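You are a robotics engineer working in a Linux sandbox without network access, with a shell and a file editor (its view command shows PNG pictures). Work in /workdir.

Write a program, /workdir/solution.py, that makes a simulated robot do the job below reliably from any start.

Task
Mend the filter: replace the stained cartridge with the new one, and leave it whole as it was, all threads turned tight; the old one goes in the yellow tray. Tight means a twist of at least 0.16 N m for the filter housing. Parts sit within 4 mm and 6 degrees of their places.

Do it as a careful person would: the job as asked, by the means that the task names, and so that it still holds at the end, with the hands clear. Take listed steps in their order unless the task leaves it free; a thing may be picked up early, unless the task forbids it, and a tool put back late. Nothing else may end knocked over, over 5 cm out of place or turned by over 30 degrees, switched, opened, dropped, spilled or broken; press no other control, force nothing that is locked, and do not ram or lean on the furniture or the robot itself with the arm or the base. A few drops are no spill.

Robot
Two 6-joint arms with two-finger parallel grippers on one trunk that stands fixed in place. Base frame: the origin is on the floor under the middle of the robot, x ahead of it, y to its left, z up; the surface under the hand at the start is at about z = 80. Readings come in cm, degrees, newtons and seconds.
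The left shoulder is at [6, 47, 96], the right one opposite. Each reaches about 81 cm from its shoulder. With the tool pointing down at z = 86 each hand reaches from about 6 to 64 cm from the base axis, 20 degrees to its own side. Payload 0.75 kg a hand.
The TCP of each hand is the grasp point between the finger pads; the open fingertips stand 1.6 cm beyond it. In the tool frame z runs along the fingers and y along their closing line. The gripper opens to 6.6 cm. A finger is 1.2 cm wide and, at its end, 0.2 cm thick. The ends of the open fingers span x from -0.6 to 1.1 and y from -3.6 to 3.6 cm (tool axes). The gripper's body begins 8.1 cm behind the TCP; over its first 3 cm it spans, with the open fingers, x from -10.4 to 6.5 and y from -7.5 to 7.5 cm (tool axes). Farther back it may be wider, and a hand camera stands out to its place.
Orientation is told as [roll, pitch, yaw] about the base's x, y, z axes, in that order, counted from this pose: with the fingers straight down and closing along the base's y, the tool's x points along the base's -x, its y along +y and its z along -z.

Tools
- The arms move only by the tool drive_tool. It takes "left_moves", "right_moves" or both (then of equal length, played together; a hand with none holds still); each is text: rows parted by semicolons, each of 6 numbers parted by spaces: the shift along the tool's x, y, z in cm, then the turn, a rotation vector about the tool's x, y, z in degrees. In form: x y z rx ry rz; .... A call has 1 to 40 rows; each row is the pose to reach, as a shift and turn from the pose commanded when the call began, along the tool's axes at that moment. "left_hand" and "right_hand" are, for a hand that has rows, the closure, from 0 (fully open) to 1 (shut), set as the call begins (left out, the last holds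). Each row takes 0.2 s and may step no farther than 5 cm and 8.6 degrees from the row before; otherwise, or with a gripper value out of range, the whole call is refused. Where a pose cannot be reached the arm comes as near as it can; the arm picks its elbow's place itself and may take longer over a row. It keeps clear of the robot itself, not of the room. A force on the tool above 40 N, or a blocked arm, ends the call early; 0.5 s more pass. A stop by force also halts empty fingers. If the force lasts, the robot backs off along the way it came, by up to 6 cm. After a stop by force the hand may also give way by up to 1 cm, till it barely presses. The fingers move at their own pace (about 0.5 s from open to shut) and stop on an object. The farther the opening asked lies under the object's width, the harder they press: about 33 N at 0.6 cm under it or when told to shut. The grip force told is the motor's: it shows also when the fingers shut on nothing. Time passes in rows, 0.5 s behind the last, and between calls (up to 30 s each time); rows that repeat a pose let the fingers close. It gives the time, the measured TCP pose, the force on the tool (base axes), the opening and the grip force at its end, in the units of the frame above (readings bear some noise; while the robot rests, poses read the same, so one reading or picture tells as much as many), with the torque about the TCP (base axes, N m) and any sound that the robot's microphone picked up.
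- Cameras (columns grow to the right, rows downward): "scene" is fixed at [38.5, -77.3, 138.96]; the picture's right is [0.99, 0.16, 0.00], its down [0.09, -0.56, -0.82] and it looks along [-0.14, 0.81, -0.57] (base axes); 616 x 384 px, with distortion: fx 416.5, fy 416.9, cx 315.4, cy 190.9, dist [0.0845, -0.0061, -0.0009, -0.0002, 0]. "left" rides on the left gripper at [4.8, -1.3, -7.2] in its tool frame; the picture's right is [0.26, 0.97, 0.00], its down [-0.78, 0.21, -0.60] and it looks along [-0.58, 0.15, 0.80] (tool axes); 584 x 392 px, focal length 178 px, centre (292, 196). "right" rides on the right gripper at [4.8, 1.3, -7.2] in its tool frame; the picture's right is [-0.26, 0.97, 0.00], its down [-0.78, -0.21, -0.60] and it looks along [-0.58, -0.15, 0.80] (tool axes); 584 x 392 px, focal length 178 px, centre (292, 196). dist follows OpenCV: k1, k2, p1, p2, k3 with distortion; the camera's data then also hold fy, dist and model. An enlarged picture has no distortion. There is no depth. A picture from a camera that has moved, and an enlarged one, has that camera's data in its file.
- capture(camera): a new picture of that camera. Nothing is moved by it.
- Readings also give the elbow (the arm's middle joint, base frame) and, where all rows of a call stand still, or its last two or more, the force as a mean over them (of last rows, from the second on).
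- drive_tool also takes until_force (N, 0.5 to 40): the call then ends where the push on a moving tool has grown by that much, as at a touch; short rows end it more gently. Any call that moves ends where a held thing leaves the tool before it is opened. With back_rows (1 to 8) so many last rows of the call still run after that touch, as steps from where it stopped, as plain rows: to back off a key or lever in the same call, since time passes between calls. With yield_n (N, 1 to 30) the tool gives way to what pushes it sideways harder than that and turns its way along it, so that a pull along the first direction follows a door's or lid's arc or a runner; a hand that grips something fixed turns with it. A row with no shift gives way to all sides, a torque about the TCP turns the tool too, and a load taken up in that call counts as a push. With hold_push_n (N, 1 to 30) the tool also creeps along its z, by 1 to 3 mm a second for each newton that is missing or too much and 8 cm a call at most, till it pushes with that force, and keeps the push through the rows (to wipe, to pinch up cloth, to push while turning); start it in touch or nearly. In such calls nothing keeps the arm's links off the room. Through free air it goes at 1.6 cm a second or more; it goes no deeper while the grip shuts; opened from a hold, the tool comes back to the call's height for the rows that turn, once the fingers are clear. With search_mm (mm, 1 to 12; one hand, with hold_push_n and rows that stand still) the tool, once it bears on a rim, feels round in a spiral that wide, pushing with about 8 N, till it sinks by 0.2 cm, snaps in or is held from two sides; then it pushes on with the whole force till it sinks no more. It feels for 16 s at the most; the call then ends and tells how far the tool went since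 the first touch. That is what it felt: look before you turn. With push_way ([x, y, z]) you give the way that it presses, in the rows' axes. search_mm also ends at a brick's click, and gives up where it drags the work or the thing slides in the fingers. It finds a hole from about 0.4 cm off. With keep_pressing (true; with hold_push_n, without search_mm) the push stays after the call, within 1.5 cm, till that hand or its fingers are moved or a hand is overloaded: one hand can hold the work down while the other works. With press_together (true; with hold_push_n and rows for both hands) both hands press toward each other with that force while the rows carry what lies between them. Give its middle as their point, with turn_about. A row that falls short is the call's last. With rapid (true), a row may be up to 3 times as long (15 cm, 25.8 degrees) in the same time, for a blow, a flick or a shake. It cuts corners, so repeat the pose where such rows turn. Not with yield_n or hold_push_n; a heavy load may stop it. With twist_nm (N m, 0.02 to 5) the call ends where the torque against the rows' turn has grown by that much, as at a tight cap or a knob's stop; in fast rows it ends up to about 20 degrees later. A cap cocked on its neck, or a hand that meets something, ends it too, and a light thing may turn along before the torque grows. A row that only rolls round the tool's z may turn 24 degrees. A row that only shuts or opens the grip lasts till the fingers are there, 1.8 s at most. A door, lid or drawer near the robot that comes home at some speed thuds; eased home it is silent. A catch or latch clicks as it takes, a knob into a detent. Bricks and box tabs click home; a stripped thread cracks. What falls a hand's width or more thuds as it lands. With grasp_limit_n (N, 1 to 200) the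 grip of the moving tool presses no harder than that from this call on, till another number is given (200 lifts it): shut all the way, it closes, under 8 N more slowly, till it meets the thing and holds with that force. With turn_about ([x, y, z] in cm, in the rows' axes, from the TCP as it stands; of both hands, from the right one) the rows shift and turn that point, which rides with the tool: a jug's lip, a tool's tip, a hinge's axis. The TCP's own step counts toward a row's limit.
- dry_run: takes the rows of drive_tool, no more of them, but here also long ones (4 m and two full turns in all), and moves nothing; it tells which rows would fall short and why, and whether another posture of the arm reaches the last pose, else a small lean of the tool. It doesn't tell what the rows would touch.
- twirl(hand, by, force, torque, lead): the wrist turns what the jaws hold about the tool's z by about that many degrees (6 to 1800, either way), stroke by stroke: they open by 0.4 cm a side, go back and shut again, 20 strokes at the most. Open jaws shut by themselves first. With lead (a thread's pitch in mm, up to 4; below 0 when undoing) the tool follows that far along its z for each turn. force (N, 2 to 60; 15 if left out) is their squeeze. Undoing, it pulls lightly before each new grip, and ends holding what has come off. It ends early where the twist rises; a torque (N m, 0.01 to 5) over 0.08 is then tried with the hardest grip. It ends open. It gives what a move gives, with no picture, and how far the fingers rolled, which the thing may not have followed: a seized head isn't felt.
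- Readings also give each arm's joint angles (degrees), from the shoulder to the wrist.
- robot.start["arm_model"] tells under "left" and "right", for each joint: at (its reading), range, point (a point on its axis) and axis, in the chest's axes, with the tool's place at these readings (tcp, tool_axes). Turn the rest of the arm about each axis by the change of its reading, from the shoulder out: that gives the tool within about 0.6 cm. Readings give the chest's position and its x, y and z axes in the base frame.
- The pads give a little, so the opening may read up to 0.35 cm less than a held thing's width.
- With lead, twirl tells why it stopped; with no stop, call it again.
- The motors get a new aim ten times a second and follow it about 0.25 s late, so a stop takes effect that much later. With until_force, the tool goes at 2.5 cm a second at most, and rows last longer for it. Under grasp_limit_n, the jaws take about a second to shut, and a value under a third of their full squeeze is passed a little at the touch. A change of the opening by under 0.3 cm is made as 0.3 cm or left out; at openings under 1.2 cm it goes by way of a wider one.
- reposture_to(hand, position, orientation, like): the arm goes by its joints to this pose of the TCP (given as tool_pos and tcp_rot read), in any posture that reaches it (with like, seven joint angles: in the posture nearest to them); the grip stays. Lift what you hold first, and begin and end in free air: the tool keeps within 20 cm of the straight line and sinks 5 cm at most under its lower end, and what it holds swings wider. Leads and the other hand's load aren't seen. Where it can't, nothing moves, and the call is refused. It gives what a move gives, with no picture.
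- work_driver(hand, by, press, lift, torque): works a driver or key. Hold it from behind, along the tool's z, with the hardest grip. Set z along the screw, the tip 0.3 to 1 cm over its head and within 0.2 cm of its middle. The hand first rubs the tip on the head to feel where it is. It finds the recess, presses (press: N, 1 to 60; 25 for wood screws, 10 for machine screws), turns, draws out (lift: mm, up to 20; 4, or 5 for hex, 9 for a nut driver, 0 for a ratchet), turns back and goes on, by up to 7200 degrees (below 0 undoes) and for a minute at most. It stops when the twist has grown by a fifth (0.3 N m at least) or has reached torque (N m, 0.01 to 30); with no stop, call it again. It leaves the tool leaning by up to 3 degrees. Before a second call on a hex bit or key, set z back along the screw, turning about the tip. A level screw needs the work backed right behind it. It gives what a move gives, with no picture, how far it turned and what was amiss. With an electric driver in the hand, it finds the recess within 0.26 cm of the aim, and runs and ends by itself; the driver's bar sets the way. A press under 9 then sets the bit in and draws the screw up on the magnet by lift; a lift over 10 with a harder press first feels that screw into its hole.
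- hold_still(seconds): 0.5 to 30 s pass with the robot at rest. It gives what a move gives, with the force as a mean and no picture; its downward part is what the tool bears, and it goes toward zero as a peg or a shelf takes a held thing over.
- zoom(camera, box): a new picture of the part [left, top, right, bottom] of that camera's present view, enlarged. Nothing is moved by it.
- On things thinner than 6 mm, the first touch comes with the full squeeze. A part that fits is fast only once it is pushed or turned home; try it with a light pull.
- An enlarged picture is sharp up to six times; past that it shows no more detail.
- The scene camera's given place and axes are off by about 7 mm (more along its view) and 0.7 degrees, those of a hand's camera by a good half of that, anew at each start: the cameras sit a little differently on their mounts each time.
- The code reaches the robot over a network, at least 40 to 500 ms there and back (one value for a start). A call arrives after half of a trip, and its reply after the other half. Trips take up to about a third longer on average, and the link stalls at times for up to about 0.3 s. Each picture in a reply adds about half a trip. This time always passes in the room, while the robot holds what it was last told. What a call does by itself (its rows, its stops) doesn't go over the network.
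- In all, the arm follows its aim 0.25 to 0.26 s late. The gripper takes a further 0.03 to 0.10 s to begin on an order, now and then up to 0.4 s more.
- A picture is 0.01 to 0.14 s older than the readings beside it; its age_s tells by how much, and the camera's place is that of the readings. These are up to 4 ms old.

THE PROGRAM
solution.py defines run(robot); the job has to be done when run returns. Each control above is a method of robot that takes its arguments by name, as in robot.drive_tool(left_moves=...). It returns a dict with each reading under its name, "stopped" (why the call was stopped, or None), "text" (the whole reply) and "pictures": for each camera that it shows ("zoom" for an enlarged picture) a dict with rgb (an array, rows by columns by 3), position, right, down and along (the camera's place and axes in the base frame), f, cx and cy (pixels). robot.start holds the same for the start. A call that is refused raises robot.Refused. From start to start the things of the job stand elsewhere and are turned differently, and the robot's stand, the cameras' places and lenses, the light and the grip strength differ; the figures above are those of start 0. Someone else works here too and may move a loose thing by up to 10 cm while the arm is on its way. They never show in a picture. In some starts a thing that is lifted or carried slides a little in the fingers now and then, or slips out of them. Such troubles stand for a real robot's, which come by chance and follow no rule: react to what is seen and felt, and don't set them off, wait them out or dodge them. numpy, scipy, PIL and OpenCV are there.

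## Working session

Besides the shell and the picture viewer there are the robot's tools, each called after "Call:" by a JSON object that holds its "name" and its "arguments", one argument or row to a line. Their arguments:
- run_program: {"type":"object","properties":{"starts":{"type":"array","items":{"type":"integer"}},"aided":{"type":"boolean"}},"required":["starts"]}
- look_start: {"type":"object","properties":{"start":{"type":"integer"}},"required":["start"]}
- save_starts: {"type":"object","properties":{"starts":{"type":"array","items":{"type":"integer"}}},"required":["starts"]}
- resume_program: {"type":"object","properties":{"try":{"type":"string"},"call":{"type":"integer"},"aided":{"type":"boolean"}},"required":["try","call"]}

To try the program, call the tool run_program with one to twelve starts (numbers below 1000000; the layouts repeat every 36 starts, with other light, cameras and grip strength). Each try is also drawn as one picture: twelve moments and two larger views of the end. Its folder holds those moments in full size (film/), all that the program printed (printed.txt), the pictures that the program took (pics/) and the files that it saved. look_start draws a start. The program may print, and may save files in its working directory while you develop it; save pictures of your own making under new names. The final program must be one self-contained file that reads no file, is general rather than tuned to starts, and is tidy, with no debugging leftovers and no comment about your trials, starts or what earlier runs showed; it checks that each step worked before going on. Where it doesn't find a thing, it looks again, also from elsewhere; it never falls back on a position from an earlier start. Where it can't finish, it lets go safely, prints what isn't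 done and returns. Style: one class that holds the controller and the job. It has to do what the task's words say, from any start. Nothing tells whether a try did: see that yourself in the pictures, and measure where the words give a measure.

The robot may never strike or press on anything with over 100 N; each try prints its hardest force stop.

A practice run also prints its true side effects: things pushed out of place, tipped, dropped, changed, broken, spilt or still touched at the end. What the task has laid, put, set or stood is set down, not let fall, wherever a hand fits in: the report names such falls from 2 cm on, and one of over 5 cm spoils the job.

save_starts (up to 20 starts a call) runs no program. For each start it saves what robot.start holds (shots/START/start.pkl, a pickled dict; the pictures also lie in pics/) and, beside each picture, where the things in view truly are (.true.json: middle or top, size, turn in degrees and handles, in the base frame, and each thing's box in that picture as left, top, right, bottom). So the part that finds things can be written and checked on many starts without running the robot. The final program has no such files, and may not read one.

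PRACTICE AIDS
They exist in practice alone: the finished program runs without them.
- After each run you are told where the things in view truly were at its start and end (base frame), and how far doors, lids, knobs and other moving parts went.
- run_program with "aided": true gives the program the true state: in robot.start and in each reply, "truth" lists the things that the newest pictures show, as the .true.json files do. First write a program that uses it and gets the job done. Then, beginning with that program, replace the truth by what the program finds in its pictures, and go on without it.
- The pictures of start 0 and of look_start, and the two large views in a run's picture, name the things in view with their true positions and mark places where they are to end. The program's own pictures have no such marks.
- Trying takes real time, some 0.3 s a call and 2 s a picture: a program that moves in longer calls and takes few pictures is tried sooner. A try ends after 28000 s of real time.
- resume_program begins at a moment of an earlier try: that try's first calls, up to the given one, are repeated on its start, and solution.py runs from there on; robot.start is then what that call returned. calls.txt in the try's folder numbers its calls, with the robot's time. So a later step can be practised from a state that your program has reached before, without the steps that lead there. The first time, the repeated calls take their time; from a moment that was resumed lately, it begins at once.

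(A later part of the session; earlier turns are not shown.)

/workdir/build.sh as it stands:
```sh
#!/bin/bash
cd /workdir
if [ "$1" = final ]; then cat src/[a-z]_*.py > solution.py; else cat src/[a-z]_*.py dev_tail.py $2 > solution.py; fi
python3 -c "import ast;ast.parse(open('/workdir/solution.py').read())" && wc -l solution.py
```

Call:
{"name": "run_program", "arguments": {
  "starts": [14404,17,12,13,8,18],
  "aided": true
}}

```text
start 14404: the program ran to its end; ended at 729 s after 429 calls; force stops 0; side effects: none; picture: runs/047_start14404/film.png
truly, at the start (base frame, cm): cartridge middle [41.1, 7.5, 84.6], turned -52.0 degrees; filter housing middle [36.5, -5.0, 90.0], turned -90.0 degrees; stained cartridge middle [36.5, -5.0, 88.8], turned -90.0 degrees; scrap top [35.0, -27.5, 80.4], turned -88.0 degrees; yellow tray middle [35.0, -27.5, 81.1], turned -88.0 degrees; water filter base middle [36.5, -8.8, 87.0], turned -90.0 degrees; rice cooker heat dial middle [59.3, -18.8, 85.2], turned to 210.0 degrees (shut 210.0, open 0.0); mug middle [54.0, -36.0, 84.7], turned -120.0 degrees; small sauce bowl middle [54.5, -7.0, 82.5], turned -120.0 degrees; rice cooker lid middle [72.3, -20.2, 101.5], turned -96.0 degrees; pepper mill's head middle [65.0, 0.0, 94.7], turned to 0.0 degrees (shut 0.0, open 360.0); dial middle [55.0, 4.0, 84.8], turned to 0.0 degrees (shut 0.0, open 355.0); kitchen timer middle [55.0, 4.0, 81.7], turned -100.0 degrees; small rice bowl middle [43.2, 34.0, 82.8], turned -100.0 degrees; rice cooker middle [72.3, -20.2, 89.5], turned -96.0 degrees; pepper mill middle [65.0, 0.0, 86.1], turned -90.0 degrees
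truly, at the end (base frame, cm): cartridge middle [36.5, -5.0, 88.8], turned -63.0 degrees; filter housing middle [36.5, -5.0, 90.0], turned 54.0 degrees; stained cartridge middle [34.7, -26.7, 85.0], turned -130.0 degrees; scrap top [35.0, -27.5, 80.4], turned -88.0 degrees; yellow tray middle [35.0, -27.5, 81.1], turned -88.0 degrees; water filter base middle [36.5, -8.8, 87.0], turned -90.0 degrees; small rice bowl middle [43.2, 34.0, 82.8], turned -100.0 degrees; dial middle [55.0, 4.0, 84.8], turned to 0.0 degrees (shut 0.0, open 355.0); ginger root middle [53.5, 12.0, 81.1], turned -10.0 degrees; kitchen timer middle [55.0, 4.0, 81.7], turned -100.0 degrees; mug middle [54.0, -36.0, 84.7], turned -120.0 degrees; induction plate heat dial middle [56.4, 29.0, 83.7], turned to 210.0 degrees (shut 210.0, open 0.0); small sauce bowl middle [54.5, -7.0, 82.5], turned -120.0 degrees; rice cooker heat dial middle [59.3, -18.8, 85.2], turned to 210.0 degrees (shut 210.0, open 0.0); pepper mill's head middle [65.0, 0.0, 94.7], turned to 0.0 degrees (shut 0.0, open 360.0); striped tea towel middle [36.1, -54.7, 80.1], its own corners [[24.8, -41.2, 80.1], [24.4, -67.0, 80.1], [46.6, -67.7, 80.3], [47.1, -42.0, 80.1]], 100% lying open
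truly, parts that move: rice cooker heat dial turns from 210 (shut) to 0 (open) degrees: 210 at the start, 210 to 210 on the way, 210 at the end; pepper mill's head turns from 0 (shut) to 360 (open) degrees: 0 at the start, 0 to 0 on the way, 0 at the end; dial turns from 0 (shut) to 355 (open) degrees: 0 at the start, 0 to 0 on the way, 0 at the end; induction plate heat dial turns from 210 (shut) to 0 (open) degrees: 210 at the start, 210 to 210 on the way, 210 at the end; kettle switch turns from 0 (shut) to 14 (open) degrees: 0 at the start, 0 to 0 on the way, 0 at the end
The housing is down on its seat, tightened with about 0.47 N m.
The filter is mended.

start 17: the program ran to its end; ended at 817 s after 471 calls; force stops 0; side effects: none; picture: runs/047_start17/film.png
truly, at the start (base frame, cm): cartridge middle [43.9, 8.5, 84.6], turned 154.0 degrees; filter housing middle [36.5, -5.0, 90.0], turned -90.0 degrees; stained cartridge middle [36.5, -5.0, 88.8], turned -90.0 degrees; scrap top [35.0, -27.5, 80.4], turned -88.0 degrees; yellow tray middle [35.0, -27.5, 81.1], turned -88.0 degrees; water filter base middle [36.5, -8.8, 87.0], turned -90.0 degrees; mug middle [54.0, -36.0, 84.7], turned -120.0 degrees; rice cooker heat dial middle [59.3, -18.8, 85.2], turned to 210.0 degrees (shut 210.0, open 0.0); dial middle [55.0, 4.0, 84.8], turned to 0.0 degrees (shut 0.0, open 355.0); ginger root middle [53.5, 12.0, 81.1], turned -10.0 degrees; kitchen timer middle [55.0, 4.0, 81.7], turned -100.0 degrees; small sauce bowl middle [54.5, -7.0, 82.5], turned -120.0 degrees; small rice bowl middle [43.2, 34.0, 82.8], turned -100.0 degrees; rice cooker lid middle [72.3, -20.1, 101.5], turned -96.0 degrees; pepper mill's head middle [65.0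, 0.0, 94.7], turned to 0.0 degrees (shut 0.0, open 360.0); striped tea towel middle [36.1, -54.7, 80.1], its own corners [[24.8, -41.2, 80.1], [24.4, -67.0, 80.1], [46.6, -67.7, 80.3], [47.1, -41.9, 80.1]], 100% lying open
truly, at the end (base frame, cm): cartridge middle [36.5, -5.0, 88.8], turned 140.0 degrees; filter housing middle [36.5, -5.0, 90.0], turned 17.0 degrees; stained cartridge middle [35.2, -27.3, 85.0], turned -136.0 degrees; scrap top [35.0, -27.5, 80.4], turned -88.0 degrees; yellow tray middle [35.0, -27.5, 81.1], turned -88.0 degrees; water filter base middle [36.5, -8.8, 87.0], turned -90.0 degrees; small rice bowl middle [43.2, 34.0, 82.8], turned -100.0 degrees; dial middle [55.0, 4.0, 84.8], turned to 0.0 degrees (shut 0.0, open 355.0); ginger root middle [53.5, 12.0, 81.1], turned -10.0 degrees; kitchen timer middle [55.0, 4.0, 81.7], turned -100.0 degrees; mug middle [54.0, -36.0, 84.7], turned -120.0 degrees; rice cooker heat dial middle [59.3, -18.8, 85.2], turned to 210.0 degrees (shut 210.0, open 0.0); small sauce bowl middle [54.5, -7.0, 82.5], turned -120.0 degrees; induction plate heat dial middle [56.4, 29.0, 83.7], turned to 210.0 degrees (shut 210.0, open 0.0); striped tea towel middle [36.1, -54.7, 80.1], its own corners [[24.8, -41.2, 80.1], [24.4, -67.0, 80.1], [46.6, -67.7, 80.3], [47.1, -41.9, 80.1]], 100% lying open; pepper mill's head middle [65.0, 0.0, 94.7], turned to 0.0 degrees (shut 0.0, open 360.0)
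truly, parts that move: rice cooker heat dial turns from 210 (shut) to 0 (open) degrees: 210 at the start, 210 to 210 on the way, 210 at the end; dial turns from 0 (shut) to 355 (open) degrees: 0 at the start, 0 to 0 on the way, 0 at the end; pepper mill's head turns from 0 (shut) to 360 (open) degrees: 0 at the start, 0 to 0 on the way, 0 at the end; induction plate heat dial turns from 210 (shut) to 0 (open) degrees: 210 at the start, 210 to 210 on the way, 210 at the end; kettle switch turns from 0 (shut) to 14 (open) degrees: 0 at the start, 0 to 0 on the way, 0 at the end
The stained cartridge has slid in the fingers.
Trying again: the stained cartridge needs a better grip.
The housing has slid in the fingers.
Trying again: the housing needs a better grip.
The housing is down on its seat, tightened with about 0.48 N m.
The filter is mended.

start 12: the program ran to its end; ended at 697 s after 423 calls; force stops 0; side effects: none; picture: runs/047_start12/film.png
truly, at the start (base frame, cm): cartridge middle [44.1, 27.5, 84.6], turned -12.0 degrees; filter housing middle [41.5, 10.0, 90.0], turned -90.0 degrees; stained cartridge middle [41.5, 10.0, 88.8], turned -90.0 degrees; scrap top [40.0, -12.5, 80.4], turned -88.0 degrees; yellow tray middle [40.0, -12.5, 81.1], turned -88.0 degrees; water filter base middle [41.5, 6.2, 87.0], turned -90.0 degrees; dial middle [60.0, 19.0, 84.8], turned to 0.0 degrees (shut 0.0, open 355.0); small sauce bowl middle [59.5, 8.0, 82.5], turned -120.0 degrees; mug middle [59.0, -21.0, 84.7], turned -120.0 degrees; rice cooker heat dial middle [64.3, -3.8, 85.2], turned to 210.0 degrees (shut 210.0, open 0.0); ginger root middle [58.5, 27.0, 81.1], turned -10.0 degrees; small rice bowl middle [48.2, 49.0,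 82.8], turned -100.0 degrees; kitchen timer middle [60.0, 19.0, 81.7], turned -100.0 degrees; pepper mill's head middle [70.0, 15.0, 94.7], turned to 0.0 degrees (shut 0.0, open 360.0); induction plate heat dial middle [61.4, 44.0, 83.7], turned to 210.0 degrees (shut 210.0, open 0.0)
truly, at the end (base frame, cm): cartridge middle [41.5, 10.0, 88.8], turned -58.0 degrees; filter housing middle [41.5, 10.0, 90.0], turned -20.0 degrees; stained cartridge middle [40.1, -12.6, 85.0], turned -18.0 degrees; scrap top [40.0, -12.5, 80.4], turned -88.0 degrees; yellow tray middle [40.0, -12.5, 81.1], turned -88.0 degrees; water filter base middle [41.6, 6.2, 87.0], turned -90.0 degrees; mug middle [59.0, -21.0, 84.7], turned -120.0 degrees; rice cooker heat dial middle [64.3, -3.8, 85.2], turned to 210.0 degrees (shut 210.0, open 0.0); dial middle [60.0, 19.0, 84.8], turned to 0.0 degrees (shut 0.0, open 355.0); small rice bowl middle [48.2, 49.0, 82.8], turned -100.0 degrees; small sauce bowl middle [59.5, 8.0, 82.5], turned -120.0 degrees; ginger root middle [58.5, 27.0, 81.1], turned -10.0 degrees; kitchen timer middle [60.0, 19.0, 81.7], turned -100.0 degrees; striped tea towel middle [41.1, -39.7, 80.1], its own corners [[29.8, -26.2, 80.1], [29.4, -52.0, 80.1], [51.6, -52.7, 80.3], [52.1, -27.0, 80.1]], 100% lying open; induction plate heat dial middle [61.4, 44.0, 83.7], turned to 210.0 degrees (shut 210.0, open 0.0); pepper mill's head middle [70.0, 15.0, 94.7], turned to 0.0 degrees (shut 0.0, open 360.0)
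truly, parts that move: dial turns from 0 (shut) to 355 (open) degrees: 0 at the start, 0 to 0 on the way, 0 at the end; rice cooker heat dial turns from 210 (shut) to 0 (open) degrees: 210 at the start, 210 to 210 on the way, 210 at the end; pepper mill's head turns from 0 (shut) to 360 (open) degrees: 0 at the start, 0 to 0 on the way, 0 at the end; induction plate heat dial turns from 210 (shut) to 0 (open) degrees: 210 at the start, 210 to 210 on the way, 210 at the end; kettle lid turns from 0 (shut) to 82 (open) degrees: -0 at the start, -0 to -0 on the way, -0 at the end; kettle switch turns from 0 (shut) to 14 (open) degrees: 0 at the start, 0 to 0 on the way, 0 at the end
The housing is down on its seat, tightened with about 0.57 N m.
The filter is mended.

start 13: the program ran to its end; ended at 781 s after 446 calls; force stops 0; side effects: none; picture: runs/047_start13/film.png
truly, at the start (base frame, cm): cartridge middle [36.9, 15.3, 84.6], turned -19.0 degrees; filter housing middle [41.5, -5.0, 90.0], turned -90.0 degrees; stained cartridge middle [41.5, -5.0, 88.8], turned -90.0 degrees; scrap top [40.0, -27.5, 80.4], turned -88.0 degrees; yellow tray middle [40.0, -27.5, 81.1], turned -88.0 degrees; water filter base middle [41.5, -8.8, 87.0], turned -90.0 degrees; mug middle [59.0, -36.0, 84.7], turned -120.0 degrees; rice cooker heat dial middle [64.3, -18.8, 85.2], turned to 210.0 degrees (shut 210.0, open 0.0); dial middle [60.0, 4.0, 84.8], turned to 0.0 degrees (shut 0.0, open 355.0); small sauce bowl middle [59.5, -7.0, 82.5], turned -120.0 degrees; kitchen timer middle [60.0, 4.0, 81.7], turned -100.0 degrees; ginger root middle [58.5, 12.0, 81.1], turned -10.0 degrees; striped tea towel middle [41.1, -54.7, 80.1], its own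 corners [[29.8, -41.2, 80.1], [29.4, -67.0, 80.1], [51.6, -67.7, 80.3], [52.1, -41.9, 80.1]], 100% lying open; small rice bowl middle [48.2, 34.0, 82.8], turned -100.0 degrees; pepper mill's head middle [70.0, 0.0, 94.7], turned to 0.0 degrees (shut 0.0, open 360.0); rice cooker lid middle [77.3, -20.1, 101.5], turned -96.0 degrees
truly, at the end (base frame, cm): cartridge middle [41.5, -5.0, 88.8], turned 22.0 degrees; filter housing middle [41.5, -5.0, 90.0], turned -25.0 degrees; stained cartridge middle [40.1, -27.4, 85.0], turned -127.0 degrees; scrap top [40.0, -27.5, 80.4], turned -88.0 degrees; yellow tray middle [40.0, -27.5, 81.1], turned -88.0 degrees; water filter base middle [41.5, -8.8, 87.0], turned -90.0 degrees; small rice bowl middle [48.2, 34.0, 82.8], turned -100.0 degrees; dial middle [60.0, 4.0, 84.8], turned to 0.0 degrees (shut 0.0, open 355.0); ginger root middle [58.5, 12.0, 81.1], turned -10.0 degrees; kitchen timer middle [60.0, 4.0, 81.7], turned -100.0 degrees; mug middle [59.0, -36.0, 84.7], turned -120.0 degrees; small sauce bowl middle [59.5, -7.0, 82.5], turned -120.0 degrees; induction plate heat dial middle [61.4, 29.0, 83.7], turned to 210.0 degrees (shut 210.0, open 0.0); rice cooker heat dial middle [64.3, -18.8, 85.2], turned to 210.0 degrees (shut 210.0, open 0.0); pepper mill's head middle [70.0, 0.0, 94.7], turned to 0.0 degrees (shut 0.0, open 360.0); striped tea towel middle [41.1, -54.7, 80.1], its own corners [[29.8, -41.2, 80.1], [29.4, -67.0, 80.1], [51.6, -67.7, 80.3], [52.1, -41.9, 80.1]], 100% lying open
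truly, parts that move: rice cooker heat dial turns from 210 (shut) to 0 (open) degrees: 210 at the start, 210 to 210 on the way, 210 at the end; dial turns from 0 (shut) to 355 (open) degrees: 0 at the start, 0 to 0 on the way, 0 at the end; pepper mill's head turns from 0 (shut) to 360 (open) degrees: 0 at the start, 0 to 0 on the way, 0 at the end; induction plate heat dial turns from 210 (shut) to 0 (open) degrees: 210 at the start, 210 to 210 on the way, 210 at the end; kettle switch turns from 0 (shut) to 14 (open) degrees: 0 at the start, 0 to 0 on the way, 0 at the end; kettle lid turns from 0 (shut) to 82 (open) degrees: -0 at the start, -0 to -0 on the way, -0 at the end
The stained cartridge has slid in the fingers.
Trying again: the stained cartridge needs a better grip.
The housing has slid in the fingers.
The housing is down on its seat, tightened with about 0.54 N m.
The filter is mended.

start 8: the program ran to its end; ended at 964 s after 495 calls; force stops 0; side effects: none; picture: runs/047_start8/film.png
truly, at the start (base frame, cm): cartridge middle [37.0, 15.5, 84.6], turned 83.0 degrees; filter housing middle [41.5, 5.0, 90.0], turned -90.0 degrees; stained cartridge middle [41.5, 5.0, 88.8], turned -90.0 degrees; scrap top [40.0, -17.5, 80.4], turned -88.0 degrees; water filter base middle [41.5, 1.2, 87.0], turned -90.0 degrees; yellow tray middle [40.0, -17.5, 81.1], turned -88.0 degrees; dial middle [60.0, 14.0, 84.8], turned to 0.0 degrees (shut 0.0, open 355.0); kitchen timer middle [60.0, 14.0, 81.7], turned -100.0 degrees; ginger root middle [58.5, 22.0, 81.1], turned -10.0 degrees; small sauce bowl middle [59.5, 3.0, 82.5], turned -120.0 degrees; pepper mill's head middle [70.0, 10.0, 94.7], turned to 0.0 degrees (shut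 0.0, open 360.0); small rice bowl middle [48.2, 44.0, 82.8], turned -100.0 degrees; pepper mill middle [70.0, 10.0, 86.1], turned -90.0 degrees; induction plate heat dial middle [61.4, 39.0, 83.7], turned to 210.0 degrees (shut 210.0, open 0.0); rice cooker heat dial middle [64.3, -8.8, 85.2], turned to 210.0 degrees (shut 210.0, open 0.0); mug middle [59.0, -26.0, 84.7], turned -120.0 degrees
truly, at the end (base frame, cm): cartridge middle [41.5, 5.0, 88.8], turned 64.0 degrees; filter housing middle [41.5, 5.0, 90.0], turned -35.0 degrees; stained cartridge middle [40.2, -17.4, 85.0], turned -125.0 degrees; scrap top [40.0, -17.5, 80.4], turned -88.0 degrees; yellow tray middle [40.0, -17.5, 81.1], turned -88.0 degrees; water filter base middle [41.5, 1.2, 87.0], turned -90.0 degrees; small rice bowl middle [48.2, 44.0, 82.8], turned -100.0 degrees; dial middle [60.0, 14.0, 84.8], turned to 0.0 degrees (shut 0.0, open 355.0); mug middle [59.0, -26.0, 84.7], turned -120.0 degrees; ginger root middle [58.5, 22.0, 81.1], turned -10.0 degrees; kitchen timer middle [60.0, 14.0, 81.7], turned -100.0 degrees; rice cooker heat dial middle [64.3, -8.8, 85.2], turned to 210.0 degrees (shut 210.0, open 0.0); small sauce bowl middle [59.5, 3.0, 82.5], turned -120.0 degrees; striped tea towel middle [41.1, -44.7, 80.1], its own corners [[29.8, -31.2, 80.1], [29.4, -57.0, 80.1], [51.6, -57.7, 80.3], [52.1, -32.0, 80.1]], 100% lying open; induction plate heat dial middle [61.4, 39.0, 83.7], turned to 210.0 degrees (shut 210.0, open 0.0); pepper mill's head middle [70.0, 10.0, 94.7], turned to 0.0 degrees (shut 0.0, open 360.0)
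truly, parts that move: dial turns from 0 (shut) to 355 (open) degrees: 0 at the start, 0 to 0 on the way, 0 at the end; pepper mill's head turns from 0 (shut) to 360 (open) degrees: 0 at the start, 0 to 0 on the way, 0 at the end; induction plate heat dial turns from 210 (shut) to 0 (open) degrees: 210 at the start, 210 to 210 on the way, 210 at the end; rice cooker heat dial turns from 210 (shut) to 0 (open) degrees: 210 at the start, 210 to 210 on the way, 210 at the end; kettle switch turns from 0 (shut) to 14 (open) degrees: 0 at the start, 0 to 0 on the way, 0 at the end; kettle lid turns from 0 (shut) to 82 (open) degrees: -0 at the start, -0 to -0 on the way, -0 at the end
The housing has slid in the fingers.
Trying again: the housing needs a better grip.
The housing is down on its seat, tightened with about 0.47 N m.
The filter is mended.

start 18: the program ran to its end; ended at 708 s after 439 calls; force stops 0; side effects: none; picture: runs/047_start18/film.png
truly, at the start (base frame, cm): cartridge middle [32.5, -0.1, 84.6], turned 98.0 degrees; filter housing middle [36.5, -10.0, 90.0], turned -90.0 degrees; stained cartridge middle [36.5, -10.0, 88.8], turned -90.0 degrees; scrap top [35.0, -32.5, 80.4], turned -88.0 degrees; water filter base middle [36.5, -13.8, 87.0], turned -90.0 degrees; yellow tray middle [35.0, -32.5, 81.1], turned -88.0 degrees; mug middle [54.0, -41.0, 84.7], turned -120.0 degrees; dial middle [55.0, -1.0, 84.8], turned to 0.0 degrees (shut 0.0, open 355.0); kitchen timer middle [55.0, -1.0, 81.7], turned -100.0 degrees; rice cooker heat dial middle [59.3, -23.8, 85.2], turned to 210.0 degrees (shut 210.0, open 0.0); ginger root middle [53.5, 7.0, 81.1], turned -10.0 degrees; small sauce bowl middle [54.5, -12.0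, 82.5], turned -120.0 degrees; striped tea towel middle [36.1, -59.7, 80.1], its own corners [[24.8, -46.2, 80.1], [24.4, -72.0, 80.1], [46.6, -72.7, 80.3], [47.1, -46.9, 80.1]], 100% lying open; pepper mill's head middle [65.0, -5.0, 94.7], turned to 0.0 degrees (shut 0.0, open 360.0); small rice bowl middle [43.2, 29.0, 82.8], turned -100.0 degrees; rice cooker lid middle [72.3, -25.1, 101.5], turned -96.0 degrees
truly, at the end (base frame, cm): cartridge middle [36.4, -9.9, 88.8], turned 88.0 degrees; filter housing middle [36.3, -10.0, 90.0], turned -26.0 degrees; stained cartridge middle [34.8, -31.7, 85.0], turned -114.0 degrees; scrap top [35.0, -32.5, 80.4], turned -88.0 degrees; yellow tray middle [35.0, -32.5, 81.1], turned -88.0 degrees; water filter base middle [36.4, -13.8, 87.0], turned -89.0 degrees; small rice bowl middle [43.2, 29.0, 82.8], turned -100.0 degrees; ginger root middle [53.5, 7.0, 81.1], turned -10.0 degrees; dial middle [55.0, -1.0, 84.8], turned to 0.0 degrees (shut 0.0, open 355.0); kitchen timer middle [55.0, -1.0, 81.7], turned -100.0 degrees; induction plate heat dial middle [56.4, 24.0, 83.7], turned to 210.0 degrees (shut 210.0, open 0.0); mug middle [54.0, -41.0, 84.7], turned -120.0 degrees; small sauce bowl middle [54.5, -12.0, 82.5], turned -120.0 degrees; rice cooker heat dial middle [59.3, -23.8, 85.2], turned to 210.0 degrees (shut 210.0, open 0.0); pepper mill's head middle [65.0, -5.0, 94.7], turned to 0.0 degrees (shut 0.0, open 360.0); striped tea towel middle [36.1, -59.7, 80.1], its own corners [[24.8, -46.2, 80.1], [24.4, -72.0, 80.1], [46.6, -72.7, 80.3], [47.1, -46.9, 80.1]], 100% lying open
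truly, parts that move: dial turns from 0 (shut) to 355 (open) degrees: 0 at the start, 0 to 0 on the way, 0 at the end; rice cooker heat dial turns from 210 (shut) to 0 (open) degrees: 210 at the start, 210 to 210 on the way, 210 at the end; pepper mill's head turns from 0 (shut) to 360 (open) degrees: 0 at the start, 0 to 0 on the way, 0 at the end; induction plate heat dial turns from 210 (shut) to 0 (open) degrees: 210 at the start, 210 to 210 on the way, 210 at the end; kettle lid turns from 0 (shut) to 82 (open) degrees: -0 at the start, -0 to -0 on the way, -0 at the end; kettle switch turns from 0 (shut) to 14 (open) degrees: 0 at the start, 0 to 0 on the way, 0 at the end; right pan cupboard door turns from 0 (shut) to 108 (open) degrees: 0 at the start, 0 to 0 on the way, 0 at the end
The stained cartridge has slid in the fingers.
Trying again: the stained cartridge needs a better grip.
The housing is down on its seat, tightened with about 0.72 N m.
The filter is mended.
```

```bash
cd /workdir; for d in runs/047_*; do echo "-- $d"; grep -E "!!|NONE|FAILED|Error" $d/log.txt | cut -c1-130 | head -4; grep -E "tilt([2-9]|[1-9][0-9])" $d/log.txt | cut -c1-140 | head -4; done; awk '/choose stained/,/choose new/' runs/047_start14404/log.txt | grep -v " fix " | tail -15 | cut -c1-140
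```

```text
-- runs/047_start12
-- runs/047_start13
    raise InterruptedError(f'the {part.name} needs a better grip')
InterruptedError: the stained cartridge needs a better grip
[307 t526] m39 housing OK [ 49.96 -14.92  93.45] ax [4.91 3.69] [0.23 0.89 0.89] T [50.9, -14.4] z93.1 yaw-37.0 tilt6
[312 t531] m40 housing OK [ 49.92 -14.96  96.86] ax [4.94 3.77] [0.2  0.68 0.89] T [50.9, -14.4] z96.4 yaw-37.0 tilt6
[320 t545] m41 housing OK [40.97 -6.33 96.7 ] ax [1.95 4.92] [0.15 0.61 0.93] T [41.5, -5.6] z96.5 yaw-10.0 tilt5
-- runs/047_start14404
[137 t272] m16 housing OK [ 47.57 -24.48  83.18] ax [-0.18 -1.77] [0.81 0.61 0.91] T [47.6, -24.7] z83.1 yaw1.0 tilt2
[182 t333] m23 stained cartridge OK [ 35.09 -27.52  81.67] ax [-0.9   0.44] [0.21 0.94 0.84] T [34.7, -27.1] z81.6 yaw-130.0 tilt3
-- runs/047_start17
    raise InterruptedError(f'the {part.name} needs a better grip')
InterruptedError: the stained cartridge needs a better grip
    raise InterruptedError(f'the {part.name} needs a better grip')
InterruptedError: the housing needs a better grip
-- runs/047_start18
    raise InterruptedError(f'the {part.name} needs a better grip')
InterruptedError: the stained cartridge needs a better grip
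[205 t349] m24 stained cartridge OK [ 34.89 -32.63  83.85] ax [-1.13  1.4 ] [0.26 1.   0.77] T [34.8, -32.4] z83.7 yaw-114.0 tilt3
[209 t352] m26 stained cartridge OK [ 34.7  -32.38  81.69] ax [-0.02  0.45] [0.19 1.   0.79] T [34.7, -32.2] z81.5 yaw-114.0 tilt5
-- runs/047_start8
[122 t284] m12 new cartridge NONE [37.01 15.51 79.98] ax [ 0. -0.] [0.24 0.46] T [37.0, 15.5] z80.0 yaw83.0 tilt0
[125 t284] m13 new cartridge NONE [50.89 28.78 81.61] ax [27.72 50.02] [0.22 0.33 0.66] T [37.0, 15.5] z80.0 yaw83.0 tilt0
    raise InterruptedError(f'the {part.name} needs a better grip')
InterruptedError: the housing needs a better grip
[214 t444] m25 stained cartridge OK [ 39.73 -17.33  81.61] ax [ 0.66 -0.62] [1.   0.   0.63] T [39.7, -17.4] z81.0 yaw-125.0 tilt3
[174 t329]   go r [ 34.33 -26.98  89.6 ] [-36.  40.] n 1 err [-0.03  0.03  0.05] 0.37 F [0.4, -0.3, -1.3]
[177 t329] m21 stained cartridge OK [ 35.13 -27.58  83.68] ax [-1.04  1.14] [0.18 0.9  0.88] T [34.7, -27.1] z83.7 yaw-130.0 tilt1
[177 t329] m22 tray OK [ 35.   -27.57  80.  ] ax [-0. -0.] [0.32 0.79 0.72] T [35.0, -27.5] z80.0 yaw-88.0 tilt0
[179 t333]   go r [ 34.24 -27.04  87.54] [-36.  38.] n 2 err [0.04 0.03 0.15] 0.60 F [-0.2, -1.2, -0.1]
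[182 t333] m23 stained cartridge OK [ 35.09 -27.52  81.67] ax [-0.9   0.44] [0.21 0.94 0.84] T [34.7, -27.1] z81.6 yaw-130.0 tilt3
[183 t336]   go r [ 34.28 -27.07  87.57] [-36.  37.] n 1 err [-0.03  0.17  0.07] 0.63 F [-1.1, -0.9, -0.1]
[184 t338]     dr r [ 34.28 -27.07  87.3 ] err [-0.07  0.08 -0.05] [ 0.06  0.12 -0.02] F [0.1, -0.2, -1.9] T [0.07, -0.04, 0.03] w 4.01 tw 0
[185 t339]     dr r [ 34.28 -27.07  86.95] err [-0.08 -0.11 -0.05] [ 0.21  0.08 -0.28] F [-0.6, -0.2, -1.6] T [0.05, 0.01, -0.01] w 4.01 tw 
[186 t341]     dr r [ 34.28 -27.07  86.6 ] err [0.03 0.17 0.  ] [ 0.4  -0.04  0.01] F [1.1, 2.1, -1.5] T [0.01, -0.01, -0.05] w 4.01 tw 0.05
[187 t342]     dr r [ 34.28 -27.07  86.25] err [0.04 0.1  0.27] [ 0.27 -0.28  0.28] F [0.0, 0.6, 2.3] T [0.0, 0.05, -0.04] w 4.01 tw 0.01
[188 t344]     dr r [ 34.28 -27.07  85.9 ] err [0.15 0.12 0.63] [ 0.32 -0.56  0.37] F [-3.1, -1.7, 7.3] T [-0.11, 0.04, 0.07] w 4.01 tw -0.1
[190 t346]   jaws 0.0 6.6 0.1 moved [0.03 0.   0.03] F [0.8, 1.1, -0.9] T [0.0, 0.07, 0.03]
[191 t350]   go r [ 34.48 -26.91  93.51] [-36.  37.] n 1 err [ 0.09 -0.07  0.38] 0.59 F [0.8, 0.5, -0.5]
[194 t350] m24 stained cartridge OK [ 34.86 -26.82  80.31] ax [-0.  0.] [0.   0.72 0.94] T [34.7, -26.7] z80.4 yaw-130.0 tilt0
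[194 t350] == choose new cartridge left 25 [36.46 -5.17 84.2 ]
```

```bash
cd /workdir && ./build.sh dev x_topple.py; ls -d runs/0{26,27,29,30,37,38}_*
```

```text
1717 solution.py
runs/026_start20
runs/026_start7
runs/027_start20
runs/029_start11
runs/029_start20
runs/030_start11
runs/030_start20
runs/037_start120
runs/037_start17
runs/037_start30
runs/037_start6
runs/038_start120
runs/038_start17
runs/038_start9
```

Call:
{"name": "run_program", "arguments": {
  "starts": [21],
  "aided": true
}}

```text
start 21: the program ran to its end; ended at 826 s after 528 calls; force stops 0; side effects: none; picture: runs/048_start21/film.png
truly, at the start (base frame, cm): cartridge middle [47.3, 16.6, 84.6], turned 162.0 degrees; filter housing middle [41.5, 5.0, 90.0], turned -90.0 degrees; stained cartridge middle [41.5, 5.0, 88.8], turned -90.0 degrees; scrap top [40.0, -17.5, 80.4], turned -88.0 degrees; yellow tray middle [40.0, -17.5, 81.1], turned -88.0 degrees; water filter base middle [41.5, 1.2, 87.0], turned -90.0 degrees; dial middle [60.0, 14.0, 84.8], turned to 0.0 degrees (shut 0.0, open 355.0); ginger root middle [58.5, 22.0, 81.1], turned -10.0 degrees; kitchen timer middle [60.0, 14.0, 81.7], turned -100.0 degrees; small rice bowl middle [48.2, 44.0, 82.8], turned -100.0 degrees; small sauce bowl middle [59.5, 3.0, 82.5], turned -120.0 degrees; pepper mill's head middle [70.0, 10.0, 94.7], turned to 0.0 degrees (shut 0.0, open 360.0); mug middle [59.0, -26.0, 84.7], turned -120.0 degrees; rice cooker heat dial middle [64.3, -8.8, 85.2], turned to 210.0 degrees (shut 210.0, open 0.0); induction plate heat dial middle [61.4, 39.0, 83.7], turned to 210.0 degrees (shut 210.0, open 0.0)
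truly, at the end (base frame, cm): cartridge middle [41.9, 12.7, 82.1], turned 89.0 degrees; filter housing middle [42.9, 29.0, 87.0], turned 88.0 degrees; stained cartridge middle [40.4, -17.9, 82.5], turned -154.0 degrees; scrap top [40.0, -17.5, 80.4], turned -88.0 degrees; yellow tray middle [40.0, -17.5, 81.1], turned -88.0 degrees; water filter base middle [41.5, 1.2, 87.0], turned -90.0 degrees; dial middle [60.0, 14.0, 84.8], turned to 0.0 degrees (shut 0.0, open 355.0); ginger root middle [58.5, 22.0, 81.1], turned -10.0 degrees; mug middle [59.0, -26.0, 84.7], turned -120.0 degrees; small rice bowl middle [48.1, 46.4, 82.8], turned -99.0 degrees; kitchen timer middle [60.0, 14.0, 81.7], turned -100.0 degrees; rice cooker heat dial middle [64.3, -8.8, 85.2], turned to 210.0 degrees (shut 210.0, open 0.0); small sauce bowl middle [59.5, 3.0, 82.5], turned -120.0 degrees; striped tea towel middle [41.1, -44.7, 80.1], its own corners [[29.8, -31.2, 80.1], [29.4, -57.0, 80.1], [51.6, -57.7, 80.3], [52.1, -32.0, 80.1]], 100% lying open; induction plate heat dial middle [61.4, 39.0, 83.7], turned to 210.0 degrees (shut 210.0, open 0.0); pepper mill's head middle [70.0, 10.0, 94.7], turned to 0.0 degrees (shut 0.0, open 360.0)
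truly, parts that move: dial turns from 0 (shut) to 355 (open) degrees: 0 at the start, 0 to 0 on the way, 0 at the end; pepper mill's head turns from 0 (shut) to 360 (open) degrees: 0 at the start, 0 to 0 on the way, 0 at the end; rice cooker heat dial turns from 210 (shut) to 0 (open) degrees: 210 at the start, 210 to 210 on the way, 210 at the end; induction plate heat dial turns from 210 (shut) to 0 (open) degrees: 210 at the start, 210 to 210 on the way, 210 at the end; kettle switch turns from 0 (shut) to 14 (open) degrees: 0 at the start, 0 to 0 on the way, 0 at the end; kettle lid turns from 0 (shut) to 82 (open) degrees: -0 at the start, -0 to -0 on the way, -0 at the end
The housing lies on its side; picking it up.
The housing lies on its side; picking it up.
The stained cartridge lies on its side; picking it up.
The new cartridge lies on its side; picking it up.
Trying again: the left hand does not get where it should.
The new cartridge lies on its side; picking it up.
Trying again: the left hand does not get where it should.
The new cartridge lies on its side; picking it up.
Trying again: the left hand does not get where it should.
The new cartridge lies on its side; picking it up.
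Trying again: the left hand does not get where it should.
The new cartridge lies on its side; picking it up.
Trying again: the left hand does not get where it should.
The new cartridge lies on its side; picking it up.
Trying again: the left hand does not get where it should.
The new cartridge lies on its side; picking it up.
Trying again: the left hand does not get where it should.
The new cartridge lies on its side; picking it up.
Trying again: the left hand does not get where it should.
The new cartridge lies on its side; picking it up.
Trying again: the left hand does not get where it should.
The new cartridge lies on its side; picking it up.
Trying again: the left hand does not get where it should.
The new cartridge lies on its side; picking it up.
Trying again: the left hand does not get where it should.
The new cartridge lies on its side; picking it up.
Trying again: the left hand does not get where it should.
Stopped: the new cartridge does not get to its place. Not done: fit the new cartridge; put the housing back; screw the housing tight.
```

```bash
cd /workdir; cat x_topple.py | head -60; L=runs/048_start21/log.txt; n=$(grep -n "new cartridge" $L | grep -n "tilt9\|tilt8" | head -1 | cut -d: -f2); tail -n +$n $L | grep -v " fix \|File \|^    \|Traceback" | head -22 | cut -c1-160
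```

```text
def tipped(part, spot, pose, azimuth):
    R = turn(33 * np.array([-np.sin(np.radians(azimuth)), np.cos(np.radians(azimuth)), 0]))
    return spot + (part.radius * 0.55 + 0.5) * UP + R @ (pose[0] - spot), R @ pose[1]


def topple(job, part, spot, azimuth):
    """dev: carry a part to a spot and let it fall over toward an azimuth"""
    goal = lambda arm, views: spot
    arm, lean = job.choose(part, goal)
    heading = job.approach(arm, part, part.pose[0], lean)[1]
    job.make_way(arm, part.pose[0], spot)
    job.hover(arm, part, heading, lean); job.pick(arm, part, heading, lean)
    pose = job.holding(arm, spot + 3.5 * UP, job.approach(arm, part, spot, lean)[1], lean)
    job.travel(arm, pose)
    job.go(arm, tipped(part, spot, raised(pose, -3.5), azimuth), within=0.4)
    arm.load = None; job.jaws(arm, 0.0); job.let_go(arm)
    part.pose = spot, UPRIGHT
    job.robot.hold_still(seconds=2)
    job.find(part)
    log(job.at(), '== toppled', part.name, part.pose[0], part.pose[1][:, 2], job.tr(part))


def run(robot):
    job = Dev(Spy(robot))
    rng = np.random.default_rng(int(abs(robot.start['left_tool_pos'][0]) * 100))
    real = job.transfer
    def transfer(part, goal):
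        if goal != job.housing_seat:
            a, b = part.pose[0], goal(job.choose(part, goal)[0], None)
            cells = CHART_POINTS[::8, ::8].reshape(-1, 3)
            cells = cells[(cells[:, 0] > job.front_edge + 11) & (distances(cells, job.posts(part)).min(1) > 3.2)]
            for _ in range(200):
                spot = cells[np.argmin(np.linalg.norm(cells - (a + (b - a) * rng.random() + rng.normal(0, 4, 3)), axis=1))]
                az = rng.random() * 360
                far = spot + 0.9 * part.top * lying(az)[:, 2]
                if far[0] > job.front_edge + 9 and distances(np.array([far, (far + spot) / 2]), job.posts(part)).min() > 1:
                    arm, lean = FilterMender.choose(job, part, lambda arm, views: spot)
                    pose = gripping(spot + part.grip * UP, job.approach(arm, part, spot, lean)[1], lean, part.depth)
                    if job.rescue_effort(arm, tipped(part, spot, pose, az), job.posts(part)) < 40: break
            try:
                topple(job, part, spot, az)
            except InterruptedError as e:
                log('topple failed', e)
                for arm in job.arms: job.let_go(arm)
                job.find(part)
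        return real(part, goal)
    job.transfer = transfer
    try:
        job.run()
    except Exception:
        log(traceback.format_exc()); print(traceback.format_exc()[-600:])
    log('cpu', time.process_time(), 'calls', job.robot.n, 'clock', job.robot.last['clock'])
[344 t591] m36 new cartridge NONE [46.66 13.32 80.11] ax [0. 0.] [0.04 0.06 0.03] T [41.9, 12.7] z79.0 yaw89.0 tilt91
[347 t591] m37 new cartridge OK [46.62 12.84 82.17] ax [-57.28  -0.95] [0.91 0.97 0.56] T [41.9, 12.7] z79.0 yaw89.0 tilt91
[347 t591] == toppled new cartridge [46.62 12.84 82.17] [-1.   -0.02 -0.02] T [41.9, 12.7] z79.0 yaw89.0 tilt91
[347 t591] == rescue new cartridge left -1 26 [37.74 20.85 82.81] [30. 25.]
[348 t600]   go r [ 24.21  -6.03 101.57] [66. 35.] n 1 err [ 0.07 -0.06  0.23] 0.45 F [-0.5, 1.2, -0.1]
[349 t603]   go l [ 41.26  12.75 101.  ] [ 1. 26.] n 1 err [-0.07  0.02  0.17] 0.11 F [-0.8, 2.5, -1.7]
[350 t605]   go l [41.26 12.75 88.18] [ 1. 26.] n 1 err [-0.06  0.04  0.24] 0.32 F [-0.3, 0.0, -0.3]
[354 t605] m38 new cartridge OK [46.66 12.88 82.16] ax [-57.26  -0.84] [0.33 0.97 0.56] T [41.9, 12.7] z79.0 yaw89.0 tilt91
InterruptedError: the left hand does not get where it should

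[360 t618]   go l [ 41.84  12.04 101.  ] [ 1. 28.] n 1 err [-0.04  0.14 -0.03] 0.35 F [-1.4, 2.5, 0.1]
[364 t618] m39 new cartridge OK [46.66 12.91 82.08] ax [-57.27  -1.14] [0.53 0.93 0.6 ] T [41.9, 12.7] z79.0 yaw89.0 tilt91
[364 t618] == rescue new cartridge left -1 26 [37.74 20.85 82.81] [30. 25.]
[366 t624]   go l [41.29 12.8  88.09] [ 1. 26.] n 2 err [ 0.09 -0.17 -0.04] 0.30 F [0.8, -1.1, 1.0]
[369 t624] m40 new cartridge OK [46.66 12.88 82.18] ax [-57.26  -0.8 ] [0.29 0.96 0.55] T [41.9, 12.7] z79.0 yaw89.0 tilt91
InterruptedError: the left hand does not get where it should

[375 t636]   go l [ 41.81  12.04 101.  ] [ 1. 28.] n 1 err [-0.14  0.18 -0.11] 0.34 F [-0.1, 0.4, 0.4]
[379 t636] m41 new cartridge OK [46.65 12.92 82.08] ax [-57.27  -1.2 ] [0.53 0.92 0.6 ] T [41.9, 12.7] z79.0 yaw89.0 tilt91
[379 t636] == rescue new cartridge left -1 26 [37.74 20.85 82.81] [30. 25.]
[381 t643]   go l [41.29 12.8  88.09] [ 1. 26.] n 2 err [ 0.   -0.17 -0.08] 0.42 F [-1.2, 0.0, -0.2]
[384 t643] m42 new cartridge OK [46.65 12.88 82.18] ax [-57.26  -0.85] [0.31 0.95 0.56] T [41.9, 12.7] z79.0 yaw89.0 tilt91
```

View /workdir/runs/048_start21/film.png

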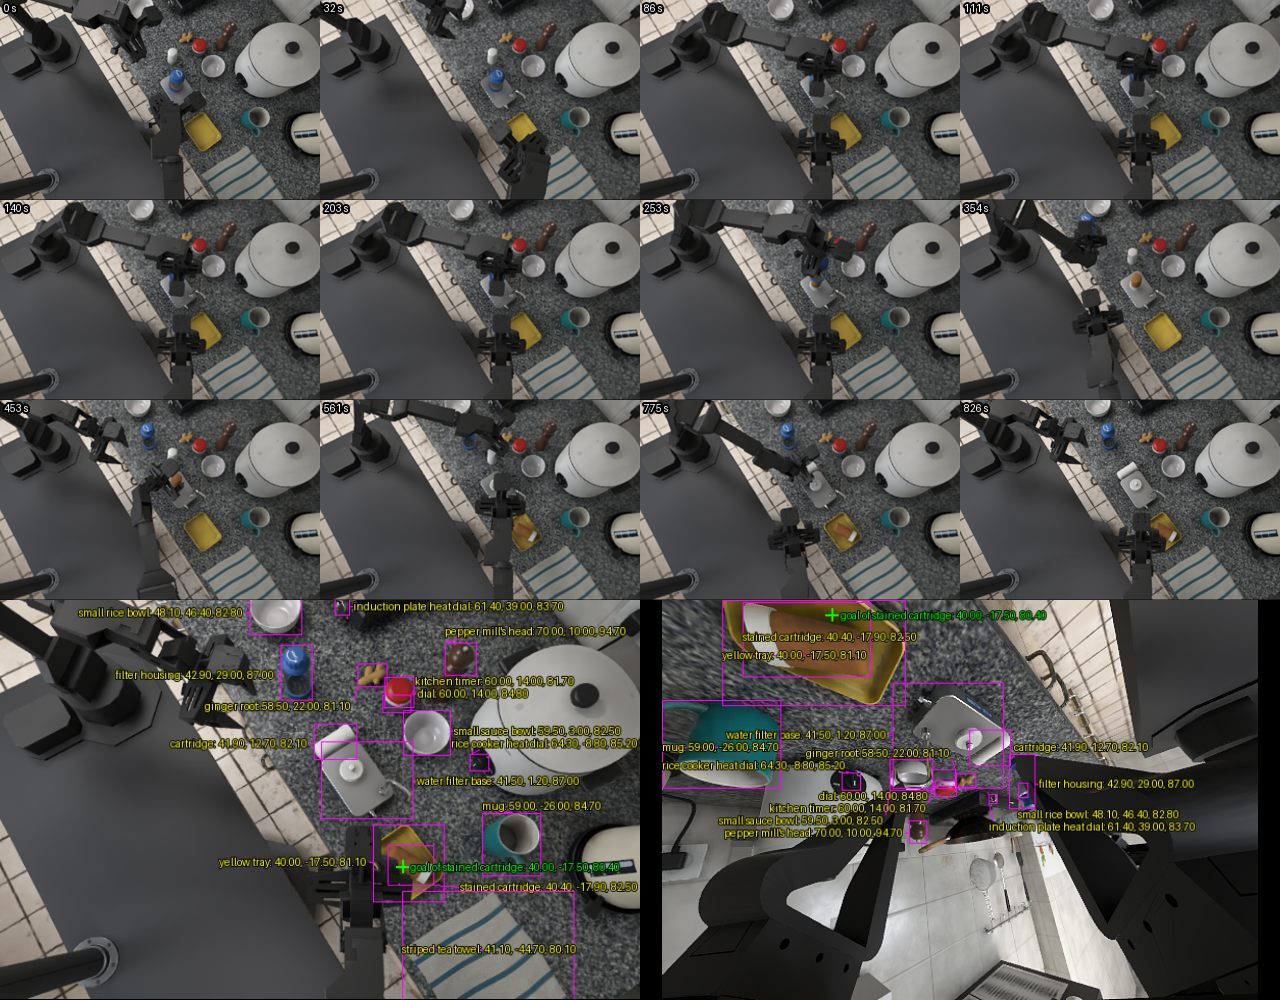

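```bash
cd /workdir && ls && cat build.sh && wc -l src/*.py && ls runs | tail -8
```

```text
__pycache__
build.sh
chk.py
dev.py
dev_tail.py
ed.py
lib.py
mont.py
old
pics
rep.sh
rr.sh
runs
set.pkl
sheet.py
shots
solution.py
src
start0
t_all.py
t_any.py
t_b.py
t_boss.py
t_dim.py
t_err.py
t_f2.py
t_fr.py
t_grid.py
t_ins.py
t_k.py
t_low.py
t_m.py
t_m2.py
t_m3.py
t_map.py
t_plan.py
t_reg.py
t_regr.py
t_resc.py
t_set.py
t_slide.py
t_sp.py
t_tight.py
t_tight2.py
t_tray.py
t_v.py
t_var.py
t_white.py
tab.py
v1.py
x_fric.py
x_ins.py
x_keys.py
x_moved.py
x_probe.py
x_stress.py
x_tight.py
x_topple.py
#!/bin/bash
cd /workdir
if [ "$1" = final ]; then cat src/[a-z]_*.py > solution.py; else cat src/[a-z]_*.py dev_tail.py $2 > solution.py; fi
python3 -c "import ast;ast.parse(open('/workdir/solution.py').read())" && wc -l solution.py
  289 src/a_geom.py
  207 src/b_shape.py
  194 src/c_arm.py
  837 src/d_job.py
 1527 total
046_start3
047_start12
047_start13
047_start14404
047_start17
047_start18
047_start8
048_start21
```

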